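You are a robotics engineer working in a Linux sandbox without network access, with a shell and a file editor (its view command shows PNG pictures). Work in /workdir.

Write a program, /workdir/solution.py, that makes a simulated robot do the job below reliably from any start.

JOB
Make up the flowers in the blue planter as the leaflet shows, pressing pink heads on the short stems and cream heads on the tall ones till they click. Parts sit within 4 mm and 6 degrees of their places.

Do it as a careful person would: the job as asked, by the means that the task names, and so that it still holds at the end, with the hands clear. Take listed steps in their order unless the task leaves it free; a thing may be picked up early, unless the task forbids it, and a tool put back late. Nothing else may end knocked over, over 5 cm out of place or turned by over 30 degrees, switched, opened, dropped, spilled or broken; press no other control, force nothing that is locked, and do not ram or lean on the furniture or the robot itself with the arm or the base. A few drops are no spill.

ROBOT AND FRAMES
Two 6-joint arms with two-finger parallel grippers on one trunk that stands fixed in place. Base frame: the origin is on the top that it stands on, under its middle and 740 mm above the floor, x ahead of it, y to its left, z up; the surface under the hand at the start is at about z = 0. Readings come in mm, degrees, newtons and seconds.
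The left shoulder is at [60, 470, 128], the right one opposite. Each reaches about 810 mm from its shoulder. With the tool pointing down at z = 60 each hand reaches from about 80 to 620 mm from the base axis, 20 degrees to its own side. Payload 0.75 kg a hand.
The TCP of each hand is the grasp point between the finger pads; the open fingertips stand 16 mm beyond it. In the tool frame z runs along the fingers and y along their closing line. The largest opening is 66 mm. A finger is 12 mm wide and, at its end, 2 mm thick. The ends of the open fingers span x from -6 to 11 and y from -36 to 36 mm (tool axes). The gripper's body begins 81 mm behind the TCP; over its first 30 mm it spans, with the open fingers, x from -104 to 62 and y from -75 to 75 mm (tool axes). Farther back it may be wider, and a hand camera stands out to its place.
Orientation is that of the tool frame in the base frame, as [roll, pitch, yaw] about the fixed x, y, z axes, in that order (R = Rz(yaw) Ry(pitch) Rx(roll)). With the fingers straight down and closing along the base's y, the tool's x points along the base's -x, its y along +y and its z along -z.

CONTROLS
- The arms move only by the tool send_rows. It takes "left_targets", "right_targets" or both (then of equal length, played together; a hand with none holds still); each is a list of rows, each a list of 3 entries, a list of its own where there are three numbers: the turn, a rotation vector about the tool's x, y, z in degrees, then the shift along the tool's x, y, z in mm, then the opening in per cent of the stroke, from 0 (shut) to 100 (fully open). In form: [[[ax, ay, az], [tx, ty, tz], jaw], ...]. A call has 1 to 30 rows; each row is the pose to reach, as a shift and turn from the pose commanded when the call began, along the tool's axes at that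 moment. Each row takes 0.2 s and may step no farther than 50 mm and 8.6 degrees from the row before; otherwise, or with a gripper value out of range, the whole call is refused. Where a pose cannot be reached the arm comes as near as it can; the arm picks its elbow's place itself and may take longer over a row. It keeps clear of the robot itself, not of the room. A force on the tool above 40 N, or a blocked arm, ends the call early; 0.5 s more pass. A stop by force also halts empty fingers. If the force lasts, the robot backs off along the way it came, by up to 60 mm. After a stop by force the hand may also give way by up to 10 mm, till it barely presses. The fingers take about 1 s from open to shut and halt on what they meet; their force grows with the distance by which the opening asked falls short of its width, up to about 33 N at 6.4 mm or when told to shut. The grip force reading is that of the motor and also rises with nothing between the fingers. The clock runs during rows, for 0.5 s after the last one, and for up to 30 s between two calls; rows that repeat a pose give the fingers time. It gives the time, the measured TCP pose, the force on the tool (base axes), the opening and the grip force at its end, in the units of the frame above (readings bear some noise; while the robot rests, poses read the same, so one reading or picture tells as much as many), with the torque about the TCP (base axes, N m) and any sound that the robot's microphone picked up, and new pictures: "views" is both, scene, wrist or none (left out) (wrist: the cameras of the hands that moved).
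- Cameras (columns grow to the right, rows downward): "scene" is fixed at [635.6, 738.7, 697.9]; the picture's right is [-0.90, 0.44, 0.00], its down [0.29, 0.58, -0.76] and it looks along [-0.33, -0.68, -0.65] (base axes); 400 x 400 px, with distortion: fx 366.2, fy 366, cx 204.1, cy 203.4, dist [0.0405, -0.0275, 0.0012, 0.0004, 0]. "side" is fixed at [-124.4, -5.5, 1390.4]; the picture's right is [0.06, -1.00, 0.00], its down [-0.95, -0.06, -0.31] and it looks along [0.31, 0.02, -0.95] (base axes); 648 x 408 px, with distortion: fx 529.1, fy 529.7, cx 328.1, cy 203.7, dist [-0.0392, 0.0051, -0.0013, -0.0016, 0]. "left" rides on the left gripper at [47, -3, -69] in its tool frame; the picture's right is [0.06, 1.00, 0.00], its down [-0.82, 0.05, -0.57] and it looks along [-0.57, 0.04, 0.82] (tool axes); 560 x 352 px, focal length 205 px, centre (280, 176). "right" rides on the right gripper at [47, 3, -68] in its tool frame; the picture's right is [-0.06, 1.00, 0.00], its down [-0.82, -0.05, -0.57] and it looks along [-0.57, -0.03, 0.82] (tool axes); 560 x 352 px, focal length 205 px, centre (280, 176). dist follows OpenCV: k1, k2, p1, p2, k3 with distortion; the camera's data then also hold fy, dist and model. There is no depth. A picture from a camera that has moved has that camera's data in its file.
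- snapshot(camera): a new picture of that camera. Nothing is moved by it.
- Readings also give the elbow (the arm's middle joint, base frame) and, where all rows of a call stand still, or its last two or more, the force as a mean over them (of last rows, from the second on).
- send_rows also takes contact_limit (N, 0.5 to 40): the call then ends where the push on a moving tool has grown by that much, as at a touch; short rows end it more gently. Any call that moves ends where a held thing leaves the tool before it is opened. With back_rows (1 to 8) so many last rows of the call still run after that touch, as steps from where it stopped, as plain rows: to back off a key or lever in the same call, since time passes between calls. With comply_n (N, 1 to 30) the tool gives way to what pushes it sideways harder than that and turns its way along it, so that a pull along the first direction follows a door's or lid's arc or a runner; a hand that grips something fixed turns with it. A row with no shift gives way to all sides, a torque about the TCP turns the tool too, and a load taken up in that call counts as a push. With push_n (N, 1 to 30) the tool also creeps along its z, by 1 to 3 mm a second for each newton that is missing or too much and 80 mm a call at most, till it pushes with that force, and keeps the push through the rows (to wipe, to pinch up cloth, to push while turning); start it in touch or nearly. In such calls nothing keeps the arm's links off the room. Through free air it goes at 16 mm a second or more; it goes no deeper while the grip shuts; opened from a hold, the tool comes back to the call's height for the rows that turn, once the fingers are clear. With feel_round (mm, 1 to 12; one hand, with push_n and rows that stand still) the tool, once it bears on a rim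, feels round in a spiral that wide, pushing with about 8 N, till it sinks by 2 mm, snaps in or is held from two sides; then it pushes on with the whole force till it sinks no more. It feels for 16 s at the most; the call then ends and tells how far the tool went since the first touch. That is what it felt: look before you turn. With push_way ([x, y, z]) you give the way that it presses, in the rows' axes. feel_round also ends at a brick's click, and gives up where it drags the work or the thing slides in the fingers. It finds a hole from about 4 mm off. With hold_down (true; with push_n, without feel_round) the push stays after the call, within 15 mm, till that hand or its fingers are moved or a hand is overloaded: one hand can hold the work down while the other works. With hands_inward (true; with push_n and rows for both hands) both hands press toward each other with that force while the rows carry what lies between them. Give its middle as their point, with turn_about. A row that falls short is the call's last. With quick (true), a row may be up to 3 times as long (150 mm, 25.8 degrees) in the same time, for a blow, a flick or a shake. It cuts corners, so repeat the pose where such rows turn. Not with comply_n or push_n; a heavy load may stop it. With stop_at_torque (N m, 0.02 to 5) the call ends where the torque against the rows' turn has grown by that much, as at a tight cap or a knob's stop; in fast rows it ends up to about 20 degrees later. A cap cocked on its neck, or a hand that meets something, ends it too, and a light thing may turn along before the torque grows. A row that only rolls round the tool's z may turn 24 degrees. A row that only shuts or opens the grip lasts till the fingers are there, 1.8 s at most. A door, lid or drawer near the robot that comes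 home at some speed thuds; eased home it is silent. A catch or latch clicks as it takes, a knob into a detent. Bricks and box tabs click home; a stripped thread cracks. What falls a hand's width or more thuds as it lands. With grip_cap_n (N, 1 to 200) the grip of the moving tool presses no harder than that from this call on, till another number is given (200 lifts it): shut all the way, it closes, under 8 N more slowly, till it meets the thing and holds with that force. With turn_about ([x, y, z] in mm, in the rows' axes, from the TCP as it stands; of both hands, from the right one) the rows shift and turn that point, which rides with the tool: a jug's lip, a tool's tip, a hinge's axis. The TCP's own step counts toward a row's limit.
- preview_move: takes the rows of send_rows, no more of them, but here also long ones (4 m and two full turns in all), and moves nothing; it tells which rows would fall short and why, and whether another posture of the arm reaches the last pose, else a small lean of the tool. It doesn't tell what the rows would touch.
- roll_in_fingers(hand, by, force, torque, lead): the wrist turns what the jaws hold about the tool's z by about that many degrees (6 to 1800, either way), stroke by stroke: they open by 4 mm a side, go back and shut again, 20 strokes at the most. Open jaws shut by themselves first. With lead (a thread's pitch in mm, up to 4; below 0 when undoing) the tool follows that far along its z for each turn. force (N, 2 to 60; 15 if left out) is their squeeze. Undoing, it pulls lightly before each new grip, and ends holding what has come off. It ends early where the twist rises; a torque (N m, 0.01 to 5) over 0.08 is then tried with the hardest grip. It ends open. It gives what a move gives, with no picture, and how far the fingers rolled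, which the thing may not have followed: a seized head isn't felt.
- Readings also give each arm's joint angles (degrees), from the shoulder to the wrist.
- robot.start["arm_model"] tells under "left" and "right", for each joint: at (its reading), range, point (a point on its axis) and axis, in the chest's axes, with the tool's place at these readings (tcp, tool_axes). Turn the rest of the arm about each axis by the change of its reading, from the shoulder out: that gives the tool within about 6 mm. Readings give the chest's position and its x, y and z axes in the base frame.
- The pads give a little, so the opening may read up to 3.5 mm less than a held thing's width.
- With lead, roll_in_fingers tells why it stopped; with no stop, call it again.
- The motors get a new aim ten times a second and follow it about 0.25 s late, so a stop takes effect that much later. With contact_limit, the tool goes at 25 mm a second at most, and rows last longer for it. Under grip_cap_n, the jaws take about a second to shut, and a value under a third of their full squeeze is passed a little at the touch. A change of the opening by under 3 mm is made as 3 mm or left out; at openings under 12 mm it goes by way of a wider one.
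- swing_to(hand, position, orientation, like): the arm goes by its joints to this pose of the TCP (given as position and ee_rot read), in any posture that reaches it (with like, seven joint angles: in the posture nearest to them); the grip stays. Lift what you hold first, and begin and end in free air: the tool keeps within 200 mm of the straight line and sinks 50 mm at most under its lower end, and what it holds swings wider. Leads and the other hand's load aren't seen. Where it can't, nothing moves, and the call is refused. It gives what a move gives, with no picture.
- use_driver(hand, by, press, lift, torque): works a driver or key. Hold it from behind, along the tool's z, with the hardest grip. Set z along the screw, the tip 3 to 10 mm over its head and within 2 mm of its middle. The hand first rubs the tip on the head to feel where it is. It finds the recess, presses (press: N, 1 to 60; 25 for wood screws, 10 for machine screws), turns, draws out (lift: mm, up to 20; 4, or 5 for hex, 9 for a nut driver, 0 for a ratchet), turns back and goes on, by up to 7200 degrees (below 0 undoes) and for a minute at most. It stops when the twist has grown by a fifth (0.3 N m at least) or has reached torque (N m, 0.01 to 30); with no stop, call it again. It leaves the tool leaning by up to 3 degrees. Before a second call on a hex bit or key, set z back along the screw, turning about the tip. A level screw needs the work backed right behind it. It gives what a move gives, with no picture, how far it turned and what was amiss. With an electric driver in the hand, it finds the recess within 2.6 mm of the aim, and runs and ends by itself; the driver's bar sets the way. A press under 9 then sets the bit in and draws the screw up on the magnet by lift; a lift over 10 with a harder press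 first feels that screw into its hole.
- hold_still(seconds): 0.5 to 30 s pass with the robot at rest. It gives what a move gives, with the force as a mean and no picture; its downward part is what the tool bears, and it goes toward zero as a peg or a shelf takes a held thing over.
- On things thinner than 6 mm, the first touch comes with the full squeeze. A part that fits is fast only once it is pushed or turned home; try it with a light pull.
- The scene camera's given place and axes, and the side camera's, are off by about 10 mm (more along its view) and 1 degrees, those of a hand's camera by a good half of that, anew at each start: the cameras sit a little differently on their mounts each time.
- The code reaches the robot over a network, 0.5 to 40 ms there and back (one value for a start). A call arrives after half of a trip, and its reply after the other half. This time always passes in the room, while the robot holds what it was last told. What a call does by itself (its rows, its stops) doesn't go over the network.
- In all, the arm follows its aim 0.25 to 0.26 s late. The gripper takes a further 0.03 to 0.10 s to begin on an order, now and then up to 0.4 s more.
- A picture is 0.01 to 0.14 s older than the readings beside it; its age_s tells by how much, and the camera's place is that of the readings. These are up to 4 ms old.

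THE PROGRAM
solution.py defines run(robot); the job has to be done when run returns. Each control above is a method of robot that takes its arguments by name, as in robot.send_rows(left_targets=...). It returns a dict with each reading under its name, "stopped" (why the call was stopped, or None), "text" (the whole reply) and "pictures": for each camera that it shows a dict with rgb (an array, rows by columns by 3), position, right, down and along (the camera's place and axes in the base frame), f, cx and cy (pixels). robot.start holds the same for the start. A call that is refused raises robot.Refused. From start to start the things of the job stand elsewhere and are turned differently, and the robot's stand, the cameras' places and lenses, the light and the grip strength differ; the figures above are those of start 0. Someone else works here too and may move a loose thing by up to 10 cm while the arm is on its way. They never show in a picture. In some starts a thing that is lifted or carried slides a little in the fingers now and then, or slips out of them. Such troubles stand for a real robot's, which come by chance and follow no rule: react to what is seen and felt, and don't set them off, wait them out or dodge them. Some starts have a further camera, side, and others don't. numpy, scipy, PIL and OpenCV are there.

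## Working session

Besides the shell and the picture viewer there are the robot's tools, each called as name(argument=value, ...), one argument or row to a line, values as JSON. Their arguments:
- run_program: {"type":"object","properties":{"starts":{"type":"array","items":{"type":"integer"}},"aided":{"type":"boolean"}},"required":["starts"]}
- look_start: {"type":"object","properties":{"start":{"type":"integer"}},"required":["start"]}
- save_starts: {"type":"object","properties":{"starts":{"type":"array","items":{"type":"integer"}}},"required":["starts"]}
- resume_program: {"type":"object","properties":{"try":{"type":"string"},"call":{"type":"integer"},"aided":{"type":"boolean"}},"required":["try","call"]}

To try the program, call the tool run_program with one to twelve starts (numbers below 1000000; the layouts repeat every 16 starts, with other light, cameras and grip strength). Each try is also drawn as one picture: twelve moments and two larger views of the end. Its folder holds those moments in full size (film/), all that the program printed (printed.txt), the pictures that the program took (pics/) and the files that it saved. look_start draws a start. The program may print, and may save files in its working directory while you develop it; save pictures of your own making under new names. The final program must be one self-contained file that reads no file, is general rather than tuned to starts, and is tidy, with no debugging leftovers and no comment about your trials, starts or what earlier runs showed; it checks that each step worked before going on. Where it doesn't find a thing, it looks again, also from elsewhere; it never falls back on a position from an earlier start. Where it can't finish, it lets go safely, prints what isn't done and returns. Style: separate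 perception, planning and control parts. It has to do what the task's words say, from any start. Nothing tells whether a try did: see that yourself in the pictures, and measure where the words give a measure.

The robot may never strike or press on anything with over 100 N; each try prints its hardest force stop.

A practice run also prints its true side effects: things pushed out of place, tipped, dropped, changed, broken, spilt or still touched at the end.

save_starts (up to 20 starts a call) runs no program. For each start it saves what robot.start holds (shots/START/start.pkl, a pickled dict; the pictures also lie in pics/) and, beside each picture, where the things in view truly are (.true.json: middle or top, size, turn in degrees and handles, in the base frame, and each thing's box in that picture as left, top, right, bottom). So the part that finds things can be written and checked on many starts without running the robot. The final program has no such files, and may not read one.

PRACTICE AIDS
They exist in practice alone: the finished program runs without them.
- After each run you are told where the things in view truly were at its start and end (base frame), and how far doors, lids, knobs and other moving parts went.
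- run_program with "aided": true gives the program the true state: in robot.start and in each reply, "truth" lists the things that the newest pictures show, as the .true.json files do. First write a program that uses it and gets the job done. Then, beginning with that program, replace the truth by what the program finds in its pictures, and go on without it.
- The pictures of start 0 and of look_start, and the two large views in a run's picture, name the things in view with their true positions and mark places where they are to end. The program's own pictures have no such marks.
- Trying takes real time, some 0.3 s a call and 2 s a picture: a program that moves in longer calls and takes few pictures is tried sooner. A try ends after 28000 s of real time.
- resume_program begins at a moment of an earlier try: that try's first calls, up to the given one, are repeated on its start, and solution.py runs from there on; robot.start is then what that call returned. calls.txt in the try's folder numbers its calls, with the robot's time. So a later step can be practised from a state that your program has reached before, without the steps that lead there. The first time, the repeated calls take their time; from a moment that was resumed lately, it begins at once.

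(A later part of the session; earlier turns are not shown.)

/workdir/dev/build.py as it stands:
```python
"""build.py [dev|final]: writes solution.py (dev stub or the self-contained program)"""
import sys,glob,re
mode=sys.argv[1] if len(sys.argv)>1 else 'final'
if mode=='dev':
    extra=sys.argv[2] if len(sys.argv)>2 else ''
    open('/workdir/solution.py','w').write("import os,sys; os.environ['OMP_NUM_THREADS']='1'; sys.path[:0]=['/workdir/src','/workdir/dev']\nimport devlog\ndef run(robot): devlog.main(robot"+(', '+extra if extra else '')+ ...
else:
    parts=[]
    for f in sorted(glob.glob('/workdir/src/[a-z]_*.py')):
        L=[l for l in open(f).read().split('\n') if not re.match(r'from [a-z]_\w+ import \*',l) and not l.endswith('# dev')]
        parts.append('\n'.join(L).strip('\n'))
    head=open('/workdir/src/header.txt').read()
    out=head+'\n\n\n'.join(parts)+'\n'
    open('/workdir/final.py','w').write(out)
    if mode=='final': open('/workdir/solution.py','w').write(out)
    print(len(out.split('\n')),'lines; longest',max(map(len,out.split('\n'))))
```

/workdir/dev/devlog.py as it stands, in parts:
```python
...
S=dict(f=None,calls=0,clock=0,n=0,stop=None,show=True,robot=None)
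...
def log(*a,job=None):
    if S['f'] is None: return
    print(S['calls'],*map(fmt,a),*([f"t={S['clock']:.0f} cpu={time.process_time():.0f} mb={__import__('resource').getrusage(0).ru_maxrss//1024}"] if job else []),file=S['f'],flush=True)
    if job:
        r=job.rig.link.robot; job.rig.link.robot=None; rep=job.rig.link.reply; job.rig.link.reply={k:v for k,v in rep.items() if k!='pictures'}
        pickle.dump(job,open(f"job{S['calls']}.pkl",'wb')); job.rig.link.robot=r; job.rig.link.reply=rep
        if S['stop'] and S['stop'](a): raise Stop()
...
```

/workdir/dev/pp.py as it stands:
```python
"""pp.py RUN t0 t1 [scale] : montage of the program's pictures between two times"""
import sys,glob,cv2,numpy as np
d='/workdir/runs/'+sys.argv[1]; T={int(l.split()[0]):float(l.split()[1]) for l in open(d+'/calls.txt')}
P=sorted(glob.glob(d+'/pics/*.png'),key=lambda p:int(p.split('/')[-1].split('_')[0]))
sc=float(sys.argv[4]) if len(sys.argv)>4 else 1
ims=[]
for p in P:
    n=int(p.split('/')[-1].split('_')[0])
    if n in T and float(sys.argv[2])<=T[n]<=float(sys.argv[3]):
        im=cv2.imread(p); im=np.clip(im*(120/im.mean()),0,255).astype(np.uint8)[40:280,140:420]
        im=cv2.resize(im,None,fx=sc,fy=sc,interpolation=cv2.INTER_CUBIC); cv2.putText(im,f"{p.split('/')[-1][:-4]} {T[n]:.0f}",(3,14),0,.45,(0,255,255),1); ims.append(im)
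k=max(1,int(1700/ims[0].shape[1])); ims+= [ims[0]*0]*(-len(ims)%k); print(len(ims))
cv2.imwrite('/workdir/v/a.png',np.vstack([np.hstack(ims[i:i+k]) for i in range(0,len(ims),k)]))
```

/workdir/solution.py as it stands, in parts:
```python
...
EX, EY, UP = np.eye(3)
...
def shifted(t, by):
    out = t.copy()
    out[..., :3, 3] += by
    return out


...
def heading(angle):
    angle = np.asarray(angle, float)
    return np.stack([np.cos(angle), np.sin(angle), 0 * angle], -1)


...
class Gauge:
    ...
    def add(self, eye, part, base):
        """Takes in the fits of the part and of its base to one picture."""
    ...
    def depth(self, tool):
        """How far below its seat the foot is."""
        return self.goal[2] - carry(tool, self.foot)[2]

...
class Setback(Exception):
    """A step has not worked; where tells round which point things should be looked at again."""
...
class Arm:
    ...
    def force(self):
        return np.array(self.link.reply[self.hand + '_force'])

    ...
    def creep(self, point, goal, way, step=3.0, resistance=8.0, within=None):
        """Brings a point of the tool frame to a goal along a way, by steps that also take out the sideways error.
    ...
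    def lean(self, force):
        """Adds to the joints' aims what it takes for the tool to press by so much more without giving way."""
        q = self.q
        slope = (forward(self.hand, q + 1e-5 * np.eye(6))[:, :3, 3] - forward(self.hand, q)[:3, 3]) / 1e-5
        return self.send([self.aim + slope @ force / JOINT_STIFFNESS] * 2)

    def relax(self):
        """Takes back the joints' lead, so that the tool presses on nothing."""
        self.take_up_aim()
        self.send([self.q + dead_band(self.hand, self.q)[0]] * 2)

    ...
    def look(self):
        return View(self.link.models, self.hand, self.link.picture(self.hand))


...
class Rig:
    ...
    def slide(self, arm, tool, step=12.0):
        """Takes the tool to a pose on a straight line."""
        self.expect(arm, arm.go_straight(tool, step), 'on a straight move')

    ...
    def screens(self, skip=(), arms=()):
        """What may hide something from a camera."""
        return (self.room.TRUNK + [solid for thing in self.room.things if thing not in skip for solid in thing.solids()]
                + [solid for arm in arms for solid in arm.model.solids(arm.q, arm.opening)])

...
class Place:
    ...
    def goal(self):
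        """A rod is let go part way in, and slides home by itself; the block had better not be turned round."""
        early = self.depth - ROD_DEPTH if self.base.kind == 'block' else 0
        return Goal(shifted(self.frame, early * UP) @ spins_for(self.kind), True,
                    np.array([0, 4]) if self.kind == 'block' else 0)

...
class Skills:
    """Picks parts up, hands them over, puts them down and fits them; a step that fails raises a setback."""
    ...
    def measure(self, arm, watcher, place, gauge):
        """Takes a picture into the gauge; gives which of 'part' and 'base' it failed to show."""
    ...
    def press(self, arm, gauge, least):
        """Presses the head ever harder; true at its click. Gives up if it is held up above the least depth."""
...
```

View /workdir/v/a.png

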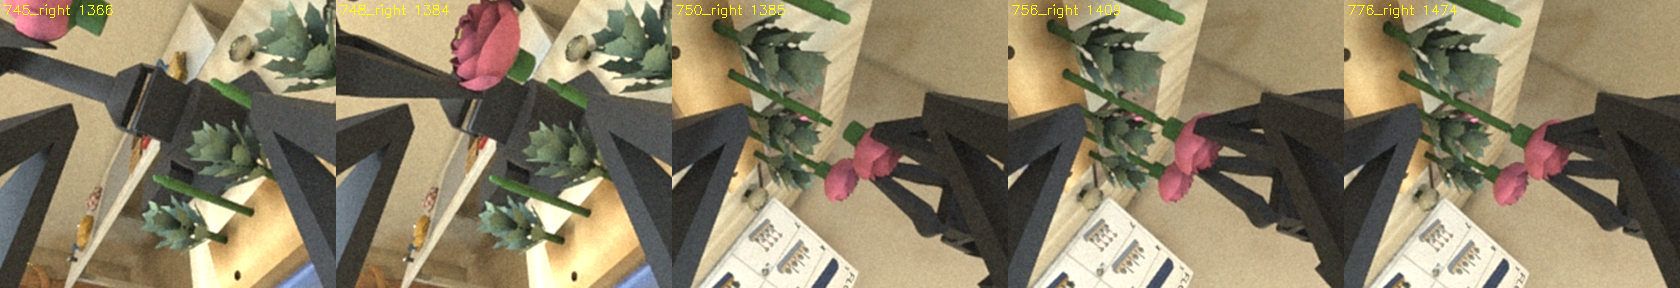

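```bash
cd /workdir && grep -n "^def find_held" src/e_find.py; sed -n '/^# How a held part may have slipped/,$p' src/e_find.py; sed -n 1,135p src/d_fit.py; cat dev/tools.py
```

```text
278:def find_held(held, hand, view, screens, by_foot):
# How a held part may have slipped, the likeliest first: how unlikely that is, its swivel between the fingers
# (degrees), and its slides along itself and toward the fingertips (mm).
SLIPS = sorted((abs(angle) / 300 + abs(slide) / 120 + out / 100, angle, slide, out) for angle, slide, out in
               itertools.product((0, -9, 9, -20, 20, -34, 34, -50, 50), (0, -5, 5, -11, 11, -19, 19), (0, 7)))


def find_held(held, hand, view, screens, by_foot):
    """Fits a held part, in its hand's tool frame, to the other hand's picture; None if that doesn't show it well.

    by_foot asks that the part's lower end be seen as well.
    """
    tool = view.models[hand].tool(view.joints[hand])
    need = by_foot * {'block': 0, 'head': 0.3}.get(family(held.kind), 0.65)
    spread, axes = [3, 3, 3, 1.5, 4, 1], np.eye(3)
    if 'head' in held.kind:
        # A bowl may sit askew in any way, but a picture only tells its turn about the line of sight.
        spread, axes = [3, 3, 3, 1.5, 1.5, 7], turn_between(UP, carry(inverse(tool), view.eye) - held.middle)
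    best, best_score = None, 0.45
    for doubt, angle, slide, out in SLIPS:
        frame = (pose(GRIP_POINT + out * UP, axis_turn(1, angle * DEG)) @ pose(-GRIP_POINT)
                 @ held.frame @ pose(slide * UP))
        fit = Fit(RAISED_SHAPES[held.kind], frame, [view], spread, carry(inverse(frame), GRIP_POINT) * UP, axes, tool,
                  screens=screens).run(5)
        score = fit.agreement * (1 - need * (1 - fit.end_seen(0))) * min(len(fit.hits) / 20, 1) - doubt
        if score > best_score:
            best, best_score = fit, score
        if best_score > max(0.65 - 2 * doubt, 0.5):
            break
    return best


def find_base(base, seat, view, screens):
    """Fits the part that another is to go into or onto, near the seat; None if the picture doesn't show it there."""
    if 'stem' not in base.kind:
        fit = Fit(SHAPES[base.kind], base.frame, [view], [3, 3, 3, 0.4, 0.4, 1], seat, screens=screens,
                  above=base.at(LENGTH[base.kind] - 9)[2]).run(6)
        return fit if fit.agreement > 0.5 else None
    for rise in (0, -4, 4):
        fit = Fit(SHAPES[base.kind], shifted(base.frame, rise * UP), [view], [3, 3, 3, 1, 1, 0.1], seat,
                  above=carry(base.frame, seat)[2] - 40, screens=screens).run(6)
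        if fit.agreement > 0.5 and fit.end_seen(seat[2]) > 0.6:
            return fit
    return None


def shows_part(view, part, screens):
    """Whether a picture shows a part where it is believed to be; None if it shows too little of that place."""
    fit = Fit(RAISED_SHAPES[part.kind], part.frame, [view], [2.5, 2.5, 2.5, 1, 1, 1], screens=screens).run(5)
    log('shows', part.kind, round(fit.agreement, 2), len(fit.hits), fit.moved[:3])  # dev
    show('fitted', (view, fit.frame, fit))  # dev
    return None if len(fit.hits) < 8 else bool(fit.agreement > 0.4)


class Gauge:
    """Where a held part's foot has to go, in its arm's own terms.

    Each picture shows both the foot and its seat, so that the errors of the camera's place cancel out;
    what the pictures tell across their lines of sight is put together.
    """

    def __init__(self, held, base, seat):
        self.part, self.base, self.seat = Thing(held.kind, held.frame), Thing(base.kind, base.frame), seat
        self.foot, self.goal, self.last = held.at(0), carry(base.frame, seat), None
        self.doubt = (3 + 0.025 * norm(self.foot)) ** 2 * np.eye(3)

    @property
    def spread(self):
        """How far the goal may be off sideways."""
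        return np.sqrt(np.linalg.eigvalsh(self.doubt[:2, :2])[1])

    def add(self, eye, part, base):
        """Takes in the fits of the part and of its base to one picture."""
        tool = part.carrier
        foot, axes = carry(tool, self.foot), tool[:3, :3]
        if self.last is not None:
            self.doubt += (0.1 + 0.015 * norm(foot - self.last)) ** 2 * np.eye(3)
        across = upright_frame(foot, foot - eye)[:3, :2].T
        news = across @ (foot - (tool @ part.frame)[:3, 3] + carry(base.frame, self.seat) - self.goal)
        noise = axes @ part.doubt_at(np.zeros(3)) @ axes.T + base.doubt_at(self.seat)
        noise = across @ noise @ across.T + np.diag([0.6, 0.15]) ** 2
        if news @ np.linalg.solve(across @ self.doubt @ across.T + noise, news) > 20:
            log('   surprise', news)  # dev
            self.doubt += 9 * np.eye(3)
        gain = self.doubt @ across.T @ np.linalg.inv(across @ self.doubt @ across.T + noise)
        self.goal, self.doubt, self.last = self.goal + gain @ news, self.doubt - gain @ across @ self.doubt, foot
        self.part.frame, self.base.frame = part.frame, base.frame
        log('   goal', self.goal, 'change', gain @ news, 'sd', self.spread, 'tilt', (tool @ part.frame)[:2, 2] / DEG)  # dev

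    def depth(self, tool):
        """How far below its seat the foot is."""
        return self.goal[2] - carry(tool, self.foot)[2]

    def aside(self, tool):
        """How far beside its seat the foot is."""
        return (carry(tool, self.foot) - self.goal) * [1, 1, 0]

    def over_seat(self, tool, height):
        """The tool pose that holds the part upright so high over its seat; a block also lines up with its base."""
        axes = (tool @ self.part.frame)[:3, :3]
        change = turn_between(axes[:, 2], UP)
        if self.part.kind == 'block':
            change = axis_turn(2, wrap(bearing(self.base.frame[:3, 0]) - bearing(change @ axes[:, 0]), np.pi)) @ change
        return pose(self.goal + height * UP, change @ tool[:3, :3]) @ pose(-self.foot)
from c_calib import *
# ======================================================================================
# Perception: colours, and fitting a part's outline to pictures
# ======================================================================================


def ramp(value, low, high):
    return np.clip((value - low) / (high - low), 0, 1)


def sample(image, pixels):
    """The image's values at a table of pixels; zero outside it."""
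    return cv2.remap(image, pixels.astype(np.float32), None, cv2.INTER_LINEAR)


def clear_mask(view):
    """One where the camera sees past its own fingers, else zero."""
    if 'clear' not in view.cache:
        mask = np.ones((view.height, view.width), np.uint8)
        for side in (-1, 1):
            cuts = [[[x, side * (view.openings[view.hand] / 2 + y), z] for x in (low, high) for y in (inner, outer)]
                    for z, low, high, inner, outer in np.vstack([[16.5, -3, 9, 0, 2], FINGER])]
            pixels = view.project(carry(view.tool, cuts))[0].astype(np.int32)
            for pair in zip(pixels, pixels[1:]):
                cv2.fillConvexPoly(mask, cv2.convexHull(np.vstack(pair)), 0)
        view.cache['clear'] = cv2.erode(mask, np.ones((3, 3), np.uint8), borderValue=0).astype(np.float32)
    return view.cache['clear']


def measure_table_colour(views):
    """The median colour of the work area, which is mostly bare table, in one camera's pictures."""
    spots = np.stack(np.meshgrid(np.arange(0, 520, 13), np.arange(-520, 520, 13), 0), -1)[:, :, 0]
    seen = []
    for view in views:
        pixels = view.project(spots)[0]
        seen.append(sample(view.rgb, pixels)[sample(clear_mask(view), pixels) == 1])
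    return np.maximum(np.median(np.vstack(seen), 0), 1)


def tints(view):
    """Brightness, greenness and coolness of each pixel, all relative to the table."""
    if 'tints' not in view.cache:
        smooth = cv2.GaussianBlur(view.rgb.astype(np.float32), (0, 0), 0.6)
        red, green, blue = cv2.split(np.log(smooth / view.model.table_colour.astype(np.float32) + 0.06))
        view.cache['tints'] = green, 1.45 * green - red - 0.45 * blue, blue - 0.55 * green - 0.45 * red
    return view.cache['tints']


def standing_out(light):
    """How much brighter or darker each pixel is than its wider surroundings."""
    small = np.clip(128 + 64 * light[::4, ::4], 0, 255).astype(np.uint8)
    return light - (cv2.resize(cv2.medianBlur(small, 25), light.shape[::-1]) - np.float32(128)) / 64


COLOURS = {
    'green': lambda light, green, cool: np.clip(green / 0.4, -0.1, 1.3),
    'stalk': lambda light, green, cool: ramp(green, 0.08, 0.2) * ramp(green - 0.8 * cool, 0.14, 0.28),
    'leaf': lambda light, green, cool: ramp(green, 0.07, 0.14) * ramp(0.8 * cool - green, -0.4, -0.22),
    'yellow': lambda light, green, cool: ramp(green, 0.08, 0.2) * ramp(light, -2.4, -1.2),
    'pink': lambda light, green, cool: ramp(-green, 0.08, 0.4),
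    'cream': lambda light, green, cool: ramp(np.abs(standing_out(light) + 0.05), 0.12, 0.3) * ramp(green, -0.3, -0.15),
    'pale': lambda light, green, cool: ramp(-np.abs(green), -0.25, -0.12) * ramp(light, -1.3, -0.9),
    'blue': lambda light, green, cool: ramp(cool, 0.2, 0.4) * ramp(light, -1.6, -1.2),
    'oak': lambda light, green, cool: ramp(-cool, 0.04, 0.16) * ramp(-np.abs(green), -0.2, -0.1),
    'dark': lambda light, green, cool: ramp(cv2.dilate(light, np.ones((9, 9))) - light, 0.15, 1.0),
}


def colour_map(view, colour):
    if colour not in view.cache:
        view.cache[colour] = COLOURS[colour](*tints(view))
    return view.cache[colour]


def outline(view, frame, shape, above=-np.inf, screens=(), spacing=2.0):
    """For each coloured piece: points of its visible outline, their pixels and outward normals."""
    hulls = []
    for piece in shape:
        corners = carry(frame, piece.corners)
        pixels, depth = view.project(corners)
        facing = unit(view.eye - corners.mean(0)) @ frame[:3, 2]
        if piece.colour is None:
            corners, pixels, depth = corners[depth > 15], pixels[depth > 15], depth[depth > 15]
        if len(depth) > 2 and depth.min() > 15 and (facing * piece.mark > 0.35 or not piece.mark):
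            order = cv2.convexHull(pixels.astype(np.float32), returnPoints=False)[:, 0]
            sides = pixels[np.roll(order, -1)] - pixels[order]
            hulls.append((piece, corners[order], pixels[order], depth[order], sides,
                          unit(sides)[:, ::-1] * [1, -1], norm(corners.mean(0) - view.eye)))
    for piece, corners, pixels, depth, sides, normals, distance in hulls:
        if piece.colour is None:
            continue
        reached = np.r_[0, np.cumsum(norm(sides))]
        at = np.linspace(0, reached[-1], int(np.clip(reached[-1] / spacing, 8, 1500)), endpoint=False) + 1e-3
        k = np.searchsorted(reached[1:-1], at)
        share = ((at - reached[k]) / norm(sides)[k])[:, None]
        spots, after = pixels[k] + share * sides[k], (k + 1) % len(pixels)
        share = share / (share + (1 - share) * (depth[after] / depth[k])[:, None])
        points = corners[k] + share * (corners[after] - corners[k])
        shown = (sample(clear_mask(view), spots[None])[0] == 1) & (points[:, 2] > above)
        shown &= np.cumsum(shown) % (1 + shown.sum() // 200) == 0
        for other, _, its_pixels, _, _, its_normals, its_distance in hulls:
            in_front = other.colour in ('green', None) or its_distance < distance
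            if other is not piece and (other.colour == piece.colour or in_front and not (other.mark or piece.mark)):
                shown &= ((spots[:, None] - its_pixels) * its_normals).sum(2).max(1) > 1
        if screens and shown.any():
            shown[shown] = in_sight(view.eye, points[shown], screens)
        if shown.any():
            yield piece, points[shown], spots[shown], normals[k][shown]


def find_edges(view, colour, pixels, normals, reach):
    """How far along each normal the colour ends, and how clearly (0 to 1)."""
    steps = np.arange(-np.ceil(reach) - 2, np.ceil(reach) + 2.1, 0.5)
    line = pixels[:, None] + steps[:, None] * normals[:, None]
    amount, clear = sample(colour_map(view, colour), line), sample(clear_mask(view), line)
    rgb = sample(view.rgb, line).astype(float)
    drop = amount[:, :-6] - amount[:, 6:]
    if colour == 'pale':
        drop = amount[:, :-6] * norm(np.log((rgb[:, :-6] + 20) / (rgb[:, 6:] + 20))) / 0.4
    drop = np.clip(drop, 0, 1) * (clear[:, :-6] * clear[:, 6:] == 1)
    change, steps = norm(rgb[:, 4:-2] - rgb[:, 2:-4]), steps[3:-3]
    best = (drop * np.sqrt(change) / (1 + (steps / reach) ** 2)).argmax(1)
    near = (np.abs(steps - steps[best, None]) < 1.1) * (change ** 3 + 1e-6)
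    return near @ steps / near.sum(1), ramp(drop[np.arange(len(best)), best], 0.15, 0.5)


class Fit:
    """A part's frame, fitted so that its outline lies on the edges in the pictures.

    spread tells how far it may shift (mm) and turn (degrees) about the pivot, along the given axes.
    With a carrier (a pose) the frame and the axes are given relative to that.
    Only what lies above the given level, and behind none of the screens (solids), counts.
    """

    SWELL = 0.6  # By so many pixels, blur may push the whole outline out or in.
import sys,pickle,time,json,glob; sys.path.insert(0,'/workdir/src'); sys.path.insert(0,'/workdir/dev')
import importlib,os
for _m in sorted(os.listdir('/workdir/src')):
    if _m.endswith('.py'): exec(f'from {_m[:-3]} import *')
from mont import mont
np.set_printoptions(linewidth=200,suppress=True,precision=2)
def old_views(run,E=None,tag=''):
    L=pickle.load(open(f'/workdir/runs/{run}/log.pkl','rb')); E=E or {h:ArmModel(h,L[0]) for h in SIDE}; V=[]
    for l in L[1:]:
        for h,p in l.get('pictures',{}).items():
            if h in SIDE and l['tag'].startswith(tag):
                v=View(E,h,l); v.l=l; v.tag=l['tag']; V.append(v)
    return E,V
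def open_mask0(v):
    dark=(cv2.blur(v.rgb.max(2),(3,3))<70).astype(np.uint8); dark[:120]=0
    dark=cv2.morphologyEx(dark,cv2.MORPH_OPEN,np.ones((5,5),np.uint8))
    return cv2.dilate(dark,np.ones((3,3),np.uint8))==0
def ortho(v,origin,ex,ey,w,h,res=0.25):
    """picture resampled on a plane: origin at the centre, ex right, ey up"""
    a=(np.arange(int(w/res))+.5)*res-w/2;b=h/2-(np.arange(int(h/res))+.5)*res
    P=np.array(origin,float)+a[None,:,None]*np.array(ex,float)+b[:,None,None]*np.array(ey,float)
    uv,d=v.project(P); uv[d<1]=-9
    return cv2.remap(v.rgb,uv[...,0].astype(np.float32),uv[...,1].astype(np.float32),cv2.INTER_CUBIC)
def grid(im,w,h,res,step=10,x0=0,y0=0):
    im=im.copy();o=im.copy()
    for x in np.arange(np.ceil((x0-w/2)/step)*step,x0+w/2,step):
        c=int(round((x-x0+w/2)/res-.5));cv2.line(o,(c,0),(c,im.shape[0]),(255,255,255),1);cv2.putText(im,'%d'%x,(c+1,im.shape[0]-3),0,.35,(255,255,0),1)
    for y in np.arange(np.ceil((y0-h/2)/step)*step,y0+h/2,step):
        c=int(round((h/2-(y-y0))/res-.5));cv2.line(o,(0,c),(im.shape[1],c),(255,255,255),1);cv2.putText(im,'%d'%y,(1,c-2),0,.35,(255,255,0),1)
    return cv2.addWeighted(im,.7,o,.3,0)
def survey_run(s): return f'01{5 if s<8 else 6}_start{s}'
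def all_truth(L):
    T={}
    for l in L:
        t=l.get('truth') or []
        for a in (t['things'] if isinstance(t,dict) else t): T[(a['name'],tuple(a['centre']))]=a
    return list(T.values())
def true_axis(a): return np.sin(a['tilt']*DEG)*heading((a['yaw']-90)*DEG)+np.cos(a['tilt']*DEG)*UP
def load_survey(s):
    E,P=pickle.load(open(f'/workdir/runs/{survey_run(s)}/cal.pkl','rb'))
    L=pickle.load(open(f'/workdir/runs/{survey_run(s)}/log.pkl','rb'))
    V=old_views(survey_run(s),E,'survey')[1]
    for h in SIDE: E[h].table_colour=measure_table_colour([v for v in V if v.hand==h])
    return E,V,all_truth(L[:20]),P
def level_warp(v,im,z,res=2,x0=-120,x1=860,y0=-720,y1=720):
    xs=np.arange(x1,x0,-res);ys=np.arange(y1,y0,-res)
    P=np.stack(np.broadcast_arrays(xs[:,None],ys[None],z),-1); uv,d=v.project(P); uv[d<1]=-9
    return cv2.remap(im,uv[...,0].astype(np.float32),uv[...,1].astype(np.float32),cv2.INTER_LINEAR,borderValue=[np.nan]*4)

def overlay(v,frame,shape,zoom=5,pad=10,size=None,edges=True):
    o=list(outline(v,frame,shape)); 
    c=v.project(carry(frame,np.vstack([p.corners for p in shape])))[0]
    lo=np.clip(c.min(0)-pad,0,[550,342]).astype(int); hi=np.clip(c.max(0)+pad,lo+8,[560,352]).astype(int)
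    if size: zoom=size/max(hi-lo)
    im=np.clip(v.rgb[lo[1]:hi[1],lo[0]:hi[0]]*(170/v.model.table_colour),0,255).astype(np.uint8)
    im=cv2.resize(im,None,fx=zoom,fy=zoom,interpolation=cv2.INTER_CUBIC)
    for piece,P,px,n in o:
        m,w=find_edges(v,piece.colour,px,n,1.5)
        for p,nn,mm,ww in zip(px,n,m,w):
            cv2.circle(im,tuple(((p-lo+.5)*zoom).astype(int)),1,(255,255,0) if ww>.5 else (255,0,0),-1)
    return im
def true_frame(a,O=np.zeros(3)):
    c=np.array(a['centre'])+O; n=a['name']
    if 'planter' in n or 'block' in n: return pose(c-UP*a['size'][2]/2,axis_turn(2,a['yaw']*DEG))
    ax=true_axis(a); return upright_frame(c-ax*a['size'][2]/2,ax)
def kind_of(a):
    n=a['name']
    for k,w in (('planter','planter'),('block','block'),('sprig','sprig'),('short stem','short'),('tall stem','tall'),('pink head','pink'),('cream head','cream')):
        if w in n: return k

def stream(run,lo=0,hi=10**9):
    """{call: (name,args,reply)} with decoded pictures"""
    out={}
    with open(f'/workdir/runs/{run}/log.pkl','rb') as f:
        while True:
            try: c,n,k,d=pickle.load(f)
            except EOFError: break
            if c>hi: break
            if c>=lo:
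                d['pictures']={h:dict(p,rgb=cv2.imdecode(p['rgb'],1)) for h,p in d['pictures'].items()}
                out[c]=(n,k,d)
    return out
def load_job(run,call=None):
    js=sorted(int(f.split('job')[-1][:-4]) for f in glob.glob(f'/workdir/runs/{run}/job*.pkl'))
    c=max([j for j in js if call is None or j<=call] or js[:1])
    return pickle.load(open(f'/workdir/runs/{run}/job{c}.pkl','rb'))
def set_reply(job,S,call):
    rep=dict(job.rig.link.reply)
    for c in sorted(S):
        if c<=call: rep.update(S[c][2])
    job.rig.link.reply=rep
def truths(d,word=''):
    t=d.get('truth') or []
    return [a for a in (t['things'] if isinstance(t,dict) else t) if word in a['name']]
```

```bash
cd /workdir && cat src/h_arm.py; sed -n 1,75p src/b_parts.py
```

```text
from g_plan import *
# ======================================================================================
# Control: one arm
# ======================================================================================

ROW_SHIFT, ROW_TURN, ROWS_PER_CALL = 47.0, 8.3 * DEG, 30
JOINT_STIFFNESS = np.array([145, 250, 400, 55, 113, 30]) * 1000.0


class Setback(Exception):
    """A step has not worked; where tells round which point things should be looked at again."""

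    def __init__(self, text, where=None):
        super().__init__(text)
        self.where = where


def dead_band(hand, q):
    """The middle and the half width of the lead that each joint's aim needs before the joint moves."""
    _, _, wrist, tool = arm_frames(hand, q)
    reach = (0.6 * wrist[:3, 3] + 0.4 * tool[:3, 3] - shoulder(hand)) @ heading(q[0])
    return (np.array([0, -0.1 - 0.003 * reach, -0.2, 0, -0.05, 0]) * DEG,
            np.array([0.1, 0.1 + 0.0019 * abs(reach), 0.35, 0.2, 0.25, 0.2]) * DEG)


def row_cost(a, b):
    far, angle = pose_gap(a, b)
    return max(far / ROW_SHIFT, angle / ROW_TURN)


class Arm:
    """Moves an arm along paths given in joint readings, leading its soft joints by what they lag."""

    def __init__(self, link, hand):
        self.link, self.model, self.hand = link, link.models[hand], hand
        self.jaw = 100 * min(self.opening / FULL_OPENING, 1.0)
        self.aim, self.aim_known, self.trust_lead, self.creeping = self.q, False, False, False
        # What the fingers hold, in the tool frame, and how many more tries it is worth in this grip.
        self.held, self.tries_left = None, 0
        # The postures that it has gone through since it was last parked.
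        self.trail = collections.deque(maxlen=24)

    @property
    def q(self):
        return read_joints(self.link.reply, self.hand)

    @property
    def tool(self):
        return self.model.tool(self.q)

    @property
    def opening(self):
        return self.link.reply[self.hand + '_width']

    @property
    def force(self):
        return np.array(self.link.reply[self.hand + '_force'])

    @property
    def load(self):
        return self.held.balls() if self.held else NO_LOAD

    def solids(self):
        return self.model.solids(self.q, self.opening, self.load)

    def take_up_aim(self):
        """Where the command is not known, as after a stop, commands the pose at which the arm rests."""
        if not self.aim_known:
            aim = self.q + dead_band(self.hand, self.q)[0]
            target = forward(self.hand, aim)
            with contextlib.suppress(Setback):
                self.link.call('swing_to', hand=self.hand, position=target[:3, 3].tolist(),
                               orientation=Rotation.from_matrix(target[:3, :3]).as_euler('xyz', True).tolist())
                self.aim, self.aim_known, self.trust_lead = aim, True, False

    def lead(self):
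        """Where each joint's aim lies in its dead band (-1 to 1), and by how much beyond that band."""
        middle, half = dead_band(self.hand, self.q)
        lead = self.aim - self.q - middle
        side = np.clip(lead / half, -1, 1)
        return side, (lead - side * half) * self.trust_lead

    def aims_for(self, path):
        (side, extra), last, aims = self.lead(), self.q, []
        for q in path:
            side = np.clip(side + (q - last) / (0.05 * DEG), -1, 1)
            extra = extra * np.exp(-np.abs(q - last).max() / (60 * DEG))
            middle, half = dead_band(self.hand, q)
            aims.append(q + middle + side * half + extra)
            last = q
        return aims

    def send(self, aims, **options):
        """Sends joint aims as rows; false if the robot cut them short."""
        steps, self.creeping = [], False
        for before, after in zip([self.aim] + aims, aims):
            count = max(1, int(np.ceil(row_cost(forward(self.hand, before), forward(self.hand, after)))))
            steps += list(np.linspace(before, after, count + 1)[1:])
        for first in range(0, len(steps), ROWS_PER_CALL):
            part = np.array(steps[first:first + ROWS_PER_CALL])
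            rows = [[(turn_vector(row[:3, :3]) / DEG).tolist(), row[:3, 3].tolist(), self.jaw]
                    for row in inverse(forward(self.hand, self.aim)) @ forward(self.hand, part)]
            reply = self.link.call('send_rows', **{self.hand + '_targets': rows}, **options)
            self.aim = part[-1]
            if reply['stopped'] or any('out of reach' in key for key in reply):
                self.aim, self.aim_known = self.q, False
                return False
        return True

    def follow(self, path, **options):
        """One row for each of the path's postures."""
        self.take_up_aim()
        done = self.send(self.aims_for(path), **options)
        self.trust_lead = True
        return done

    def travel(self, corners, pace=0.85):
        """Goes through the postures on straight joint lines, easing in and out of each."""
        path = []
        for a, b in zip([self.q] + list(corners), corners):
            fine = np.linspace(a, b, 25)
            tools = forward(self.hand, fine)
            reached = np.cumsum([0] + [max(row_cost(*pair), np.abs(b - a).max() / (240 * DEG), 1e-6)
                                       for pair in zip(tools, tools[1:])])
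            count = int(np.ceil(reached[-1] / pace)) + 2
            speed = np.minimum(1, 0.35 * np.minimum(np.arange(1, count + 1), np.arange(count, 0, -1)))
            at = np.cumsum(speed) / speed.sum() * reached[-1]
            path += list(np.stack([np.interp(at, reached, joint) for joint in fine.T], 1))
        return self.follow(path)

    def go_straight(self, target, step=12.0, **options):
        """Moves the tool on a straight line by step mm a row; false if that can't be done."""
        path = self.model.joints(pose_line(self.tool, target, step), self.q[4] < 0)
        if not np.all(np.abs(np.diff(np.vstack([self.q, path]), axis=0)) < 30 * DEG):
            return False
        return self.follow(path, **options)

    def nudge(self, shift):
        """Shifts the aim a little."""
        self.take_up_aim()
        return self.send([joints_for(self.hand, shifted(forward(self.hand, self.aim), shift), self.aim[4] < 0)])

    def take_up_slack(self, way):
        """Leads the shoulder and the elbow most of the way through their dead bands, so as to go off along a way."""
        self.take_up_aim()
        q = self.q
        change = joints_for(self.hand, shifted(forward(self.hand, q), way), q[4] < 0) - q
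        toward = np.sign(change) * (np.abs(change) > 0.02 * DEG) * [0, 1, 1, 0, 0, 0]
        slack = toward * np.maximum(0.6 - toward * self.lead()[0], 0) * dead_band(self.hand, q)[1]
        if np.abs(slack).max() > 0.15 * DEG:
            self.send([self.aim + slack])

    def creep(self, point, goal, way, step=3.0, resistance=8.0, within=None):
        """Brings a point of the tool frame to a goal along a way, by steps that also take out the sideways error.

        It slows down unless that error is within so much (a step, if left out). False if it is held up, that is,
        if it stays where it is while the push grows by more than the resistance.
        """
        if not self.creeping:
            self.take_up_slack(way)
        first = -self.force @ way
        most, reached = first + resistance + 4, (goal - carry(self.tool, point)) @ way
        for _ in range(40):
            miss, push = goal - carry(self.tool, point), -self.force @ way
            ahead = miss @ way
            log('      creep', miss, self.force)  # dev
            if ahead < 0.5:
                self.creeping = True
                return True
            if ahead < reached - 0.6 * step:
                most, reached = min(push, first + 10) + resistance, ahead
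            aside = miss - ahead * way
            pace = step * max(1 / (1 + (norm(aside) / (within or step)) ** 4), 0.12 if within else 0.3)
            if push > most or not self.nudge(0.6 * aside + min(ahead + 0.3, pace) * way):
                break
        return False

    def lean(self, force):
        """Adds to the joints' aims what it takes for the tool to press by so much more without giving way."""
        q = self.q
        slope = (forward(self.hand, q + 1e-5 * np.eye(6))[:, :3, 3] - forward(self.hand, q)[:3, 3]) / 1e-5
        return self.send([self.aim + slope @ force / JOINT_STIFFNESS] * 2)

    def relax(self):
        """Takes back the joints' lead, so that the tool presses on nothing."""
        self.take_up_aim()
        self.send([self.q + dead_band(self.hand, self.q)[0]] * 2)

    def grip(self, opening):
        """Sets the fingers to an opening in mm; 0 shuts them with full force."""
        self.take_up_aim()
        self.jaw = float(np.clip(100 * opening / FULL_OPENING, 0, 100))
        self.send([self.aim] * 3)

    def push_down(self, force, **options):
        """Lets the tool creep downward until it presses with the force."""
        self.take_up_aim()
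        way = forward(self.hand, self.aim)[:3, :3].T @ -UP
        self.send([self.aim] * 3, push_n=force, push_way=way.tolist(), **options)
        self.aim, self.aim_known = self.q, False

    def look(self):
        return View(self.link.models, self.hand, self.link.picture(self.hand))


class Link:
    """The robot, with its latest readings and a count of the clicks that it has heard."""

    def __init__(self, robot):
        self.robot, self.reply, self.clicks = robot, robot.start, 0
        self.models = {hand: ArmModel(hand, robot.start) for hand in SIDE}

    def call(self, name, **arguments):
        try:
            self.reply = getattr(self.robot, name)(**arguments)
        except self.robot.Refused as refusal:
            raise Setback(f'the robot refused a move: {refusal}') from None
        self.clicks += any(word in str(self.reply.get('heard')) for word in ('snap', 'click'))
        return self.reply

    def picture(self, camera):
        self.reply = {**self.reply, **self.robot.snapshot(camera=camera)}
        return self.reply
from a_geom import *
# ======================================================================================
# The parts. Each one's frame has its origin at the foot and its z toward the top.
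# ======================================================================================

PLANTER_SIZE = np.array([272.0, 74.0, 44.0])
BLOCK_SIZE = np.array([256.0, 58.0, 50.0])
PLANTER_FLOOR, PLANTER_RIM = 8.0, 42.0
FRONT_HOLES = np.array([[x, -16.0, 0] for x in range(-105, 106, 35)])
BACK_HOLES = np.array([[x, 16.0, 0] for x in range(-105, 106, 70)])
HOLES = np.vstack([FRONT_HOLES, BACK_HOLES])
LENGTH = {'planter': 44.0, 'block': 50.0, 'sprig': 122.0, 'short stem': 134.0, 'tall stem': 181.0,
          'pink head': 40.0, 'cream head': 40.0}
STEM_RADIUS, STALK_RADIUS, PEG_RADIUS, PEG_LENGTH, BARE_STALK = 3.3, 3.0, 2.2, 10.0, 66.0
BOWL_HEIGHT, BOWL_RADIUS = 26.0, 21.0
RACK_SIZE = np.array([244.0, 166.0, 31.0])
RACK_HOLES = {'short stem': np.array([[x, 0.0, 0] for x in (-66, 0, 66)]),
              'tall stem': np.array([[x, 58.0, 0] for x in (-99, -33, 33, 99)])}


class Piece:
    """A convex piece of a part, whose colour names what sets its outline off.

    A mark is seen only from above (1) or only from below (-1). The true outline may be off by the roughness.
    """

    def __init__(self, corners, colour, mark=0, roughness=0.0):
        self.corners, self.colour, self.mark, self.roughness = np.array(corners, float), colour, mark, roughness


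def lathe(profile, colour, mark=0, at=(0, 0, 0), roughness=0.0):
    """A round piece, from (height, radius) pairs."""
    ring = heading(np.arange(20) * np.pi / 10)
    return Piece(np.vstack([at + z * UP + radius * ring for z, radius in profile]), colour, mark, roughness)


def slab(size, profile, rounding, colour):
    """A box with round upright edges, from (height, inset) pairs."""
    arcs = [(np.sign(heading(start + 45 * DEG)), heading(start + np.linspace(0, 90, 4) * DEG))
            for start in np.arange(4) * 90 * DEG]
    return Piece(np.vstack([corner * (size / 2 - rounding) + (rounding - inset) * arc + z * UP
                            for z, inset in profile for corner, arc in arcs]), colour)


def stem_shape(length):
    return [lathe([(0, 2.8), (1.5, STEM_RADIUS), (length - PEG_LENGTH, STEM_RADIUS)], 'green'),
            lathe([(length - PEG_LENGTH, PEG_RADIUS), (length - 1, PEG_RADIUS), (length, 1.5)], 'green')]


def head_shape(colour):
    bowl = [(12, 12), (16, 17.2), (21, 20.4), (BOWL_HEIGHT, BOWL_RADIUS), (33, 18.5), (38, 12)]
    return [lathe([(0, 7), (11, 7)], 'green'), lathe([(0, 2.5)], 'dark', -1),
            lathe([(12.5, 11)], 'green', -1, roughness=3), lathe([(37, 3.8)], 'yellow', 1, roughness=2),
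            lathe(bowl, colour, roughness=2.5)]


SHAPES = {
    'planter': [slab(PLANTER_SIZE, [(0, 2), (2, 0), (39.5, 0), (41.5, 2)], 8, 'blue')],
    'block': [slab(BLOCK_SIZE, [(0, 0), (49, 0), (50, 1)], 1.5, 'oak')]
    + [lathe([(BLOCK_SIZE[2], 3.3)], 'dark', 1, hole) for hole in HOLES],
    'sprig': [lathe([(0, 2.6), (1, STALK_RADIUS), (BARE_STALK + 10, STALK_RADIUS)], 'green'),
              lathe([(BARE_STALK, 4), (88, 21), (108, 21), (122, 8)], None)],
    'short stem': stem_shape(LENGTH['short stem']),
    'tall stem': stem_shape(LENGTH['tall stem']),
    'pink head': head_shape('pink'),
    'cream head': head_shape('cream'),
}
# Off the table, a cream bowl may be seen against anything.
RAISED_SHAPES = {**SHAPES, 'cream head': head_shape('pale')}

# Swollen boxes (middle, half sizes, radius) that fill each part.
BULK = {
    'planter': [((0, 0, 4), (133, 34, 1), 3)] + [((0, y, 22), (133, 1, 19), 3) for y in (-33, 33)]
    + [((x, 0, 22), (1, 34, 19), 3) for x in (-132, 132)],
    'block': [((0, 0, 25), (124, 25, 21), 4)],
```

```bash
cd /workdir/dev && sed -n 135,153p ../src/d_fit.py; sed -n '/^class Thing/,$p' ../src/b_parts.py; grep -n -A22 "^def in_sight" ../src/*.py | cut -d- -f3- | head -30; cd ..; python dev/pp.py 038_start222 60 200 0.85
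```

```text
    SWELL = 0.6  # By so many pixels, blur may push the whole outline out or in.

    def __init__(self, shape, frame, views, spread, pivot=(0, 0, 0), axes=np.eye(3), carrier=np.eye(4),
                 above=-np.inf, screens=()):
        self.shape, self.views, self.carrier, self.screens = shape, views, carrier, screens
        self.first, self.axes, self.pivot, self.above = frame, axes, carry(frame, pivot), above
        self.spread = np.array(spread, float) * [1, 1, 1, DEG, DEG, DEG]
        self.frame, self.moved = frame, np.zeros(6)
        self.agreement, self.doubt = 0.0, np.diag(self.spread ** 2)
        self.hits, self.heights, self.endwise, self.colours = np.zeros((4, 0))

    def run(self, reach=6.0):
        """Edges are first sought within reach (mm), then ever nearer."""
        while True:
            self.step(reach)
            if reach < 0.8:
                return self
            reach *= 0.55

class Thing:
    """A part, where it is believed to be, whether it has been fitted, and if so, whether it went home."""

    def __init__(self, kind, frame):
        self.kind, self.frame, self.fitted, self.home = kind, frame, False, True

    @property
    def axis(self):
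        return self.frame[:3, 2]

    def at(self, height):
        """The point on its axis so far from its foot."""
        return self.frame[:3, 3] + height * self.axis

    @property
    def middle(self):
        return self.at(LENGTH[self.kind] / 2)

    @property
    def corners(self):
        return carry(self.frame, np.vstack([piece.corners for piece in SHAPES[self.kind]]))

    def settled(self):
        """Puts right what can't be: a head at rest that leans a little, a part that reaches into the table."""
        if 'head' in self.kind and abs(self.axis[2]) > 0.96:
            axis = UP * np.sign(self.axis[2])
            self.frame = upright_frame(self.at(BOWL_HEIGHT) - BOWL_HEIGHT * axis, axis)
        self.frame = shifted(self.frame, max(0, -self.corners[:, 2].min()) * UP)
        return self

    def same_as(self, other):
        """Whether both take up the same space."""
        return family(self.kind) == family(other.kind) and norm(self.middle - other.middle) < 25

    def solids(self):
        return [Solid(self.frame @ pose(middle), half, radius) for middle, half, radius in BULK[self.kind]]

    def balls(self):
        """Balls (x, y, z, radius) that fill it."""
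        balls = []
        for middle, half, radius in BULK[self.kind]:
            spans = [np.linspace(-h, h, 1 + int(np.ceil(h / 8))) for h in half]
            balls += [[*carry(self.frame, np.add(middle, spot)), radius] for spot in itertools.product(*spans)]
        return np.array(balls)
../src/a_geom.py:177:def in_sight(eye, points, screens, margin=0.5):
    """Whether the lines from the points to the eye pass all the screens by a margin."""
    toward = eye - points
    along = np.minimum(3 + margin + 170 * np.linspace(0, 1.3, 50) ** 1.5, norm(toward)[..., None] - 15)
    lines = points[..., None, :] + along[..., None] * unit(toward)[..., None, :]
    return clearance(screens, lines, margin).min(-1) >= margin


def shoulder(hand):
    return np.array([60.0, 470.0 * SIDE[hand], 128.0])


def arm_frames(hand, q):
    """The frames of the upper arm (at the shoulder), the forearm (at the elbow), the wrist and the tool."""
    q = np.asarray(q, float)
    upper = axis_turn(2, q[..., 0]) @ axis_turn(1, q[..., 1])
    fore = upper @ axis_turn(1, q[..., 2])
    rolled = fore @ axis_turn(2, q[..., 3])
    tool = rolled @ axis_turn(1, q[..., 4]) @ axis_turn(2, q[..., 5])
    elbow = shoulder(hand) + upper @ np.array([ELBOW_OFFSET, 0, LINK])
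    wrist = elbow + LINK * fore[..., 2]
    return (pose(shoulder(hand), upper), pose(elbow, fore), pose(wrist, rolled),
            pose(wrist + WRIST_TO_TCP * tool[..., 2], tool))
28
```

View /workdir/runs/038_start222/film.png

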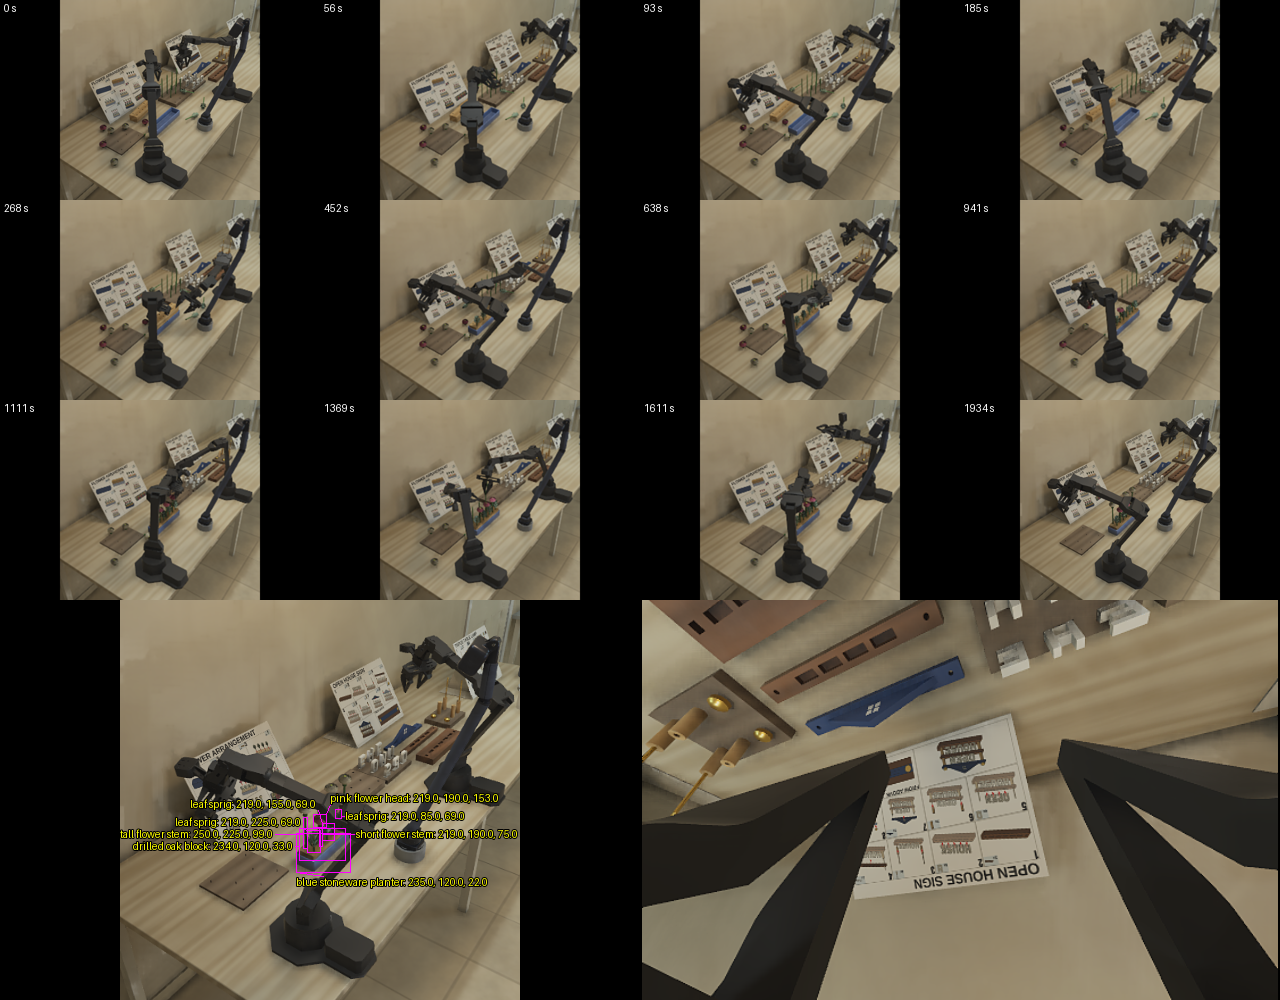

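```bash
cd /workdir && cat >> dev/devlog.py <<'E'
def halfpress(job):
    """misses and half presses on purpose, saving what the watcher sees after the lift"""
    import j_skills,copy
    from j_skills import UP,shifted,Setback,heading
    R=np.random.default_rng(1); seen=set(); orig=j_skills.Skills.press_head
    def keep(self,arm,watcher,place,gauge,tag):
        arm.relax(); depth=gauge.depth(arm.tool)
        self.rig.slide(arm,shifted(arm.tool,(depth+16)*UP),4)
        view=watcher.look(); T=self.rig.link.reply.get('truth'); log('SAMPLE',tag,depth)
        pickle.dump(dict(tag=tag,view=view,gauge=gauge,tool=arm.tool,hand=arm.hand,screens=self.rig.screens([place.base],[arm]),truth=T,depth=depth,seat=place.seat),open(f"half{S['calls']}.pkl",'wb'))
    def press_head(self,arm,watcher,place,gauge):
        arm.creep(gauge.foot,gauge.goal+4.5*UP,-UP,2.0); self.measure(arm,watcher,place,gauge)
        key=id(place.base)
        if key not in seen:
            seen.add(key); goal=gauge.goal.copy(); gauge.goal=goal+R.uniform(2,3.5)*heading(R.uniform(0,7))
            if self.press(arm,gauge,1.6): return True
            keep(self,arm,watcher,place,gauge,'miss'); raise Setback('(injected miss)')
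        free=arm.force[2]; want=R.uniform(6,13); clicks=self.rig.link.clicks
        arm.creep(gauge.foot,gauge.goal-2.5*UP,-UP,1.2,4.0,0.75)
        for _ in range(5):
            if arm.force[2]-free>want: break
            arm.lean(-4*UP)
        keep(self,arm,watcher,place,gauge,'half')
        if self.rig.link.clicks>clicks: arm.creep(gauge.foot,gauge.goal-9*UP,-UP,3); return True
        return orig(self,arm,watcher,place,gauge)
    j_skills.Skills.press_head=press_head
E
python dev/build.py dev "patch=devlog.halfpress"; cat solution.py
```

```text
import os,sys; os.environ['OMP_NUM_THREADS']='1'; sys.path[:0]=['/workdir/src','/workdir/dev']
import devlog
def run(robot): devlog.main(robot, patch=devlog.halfpress)
```

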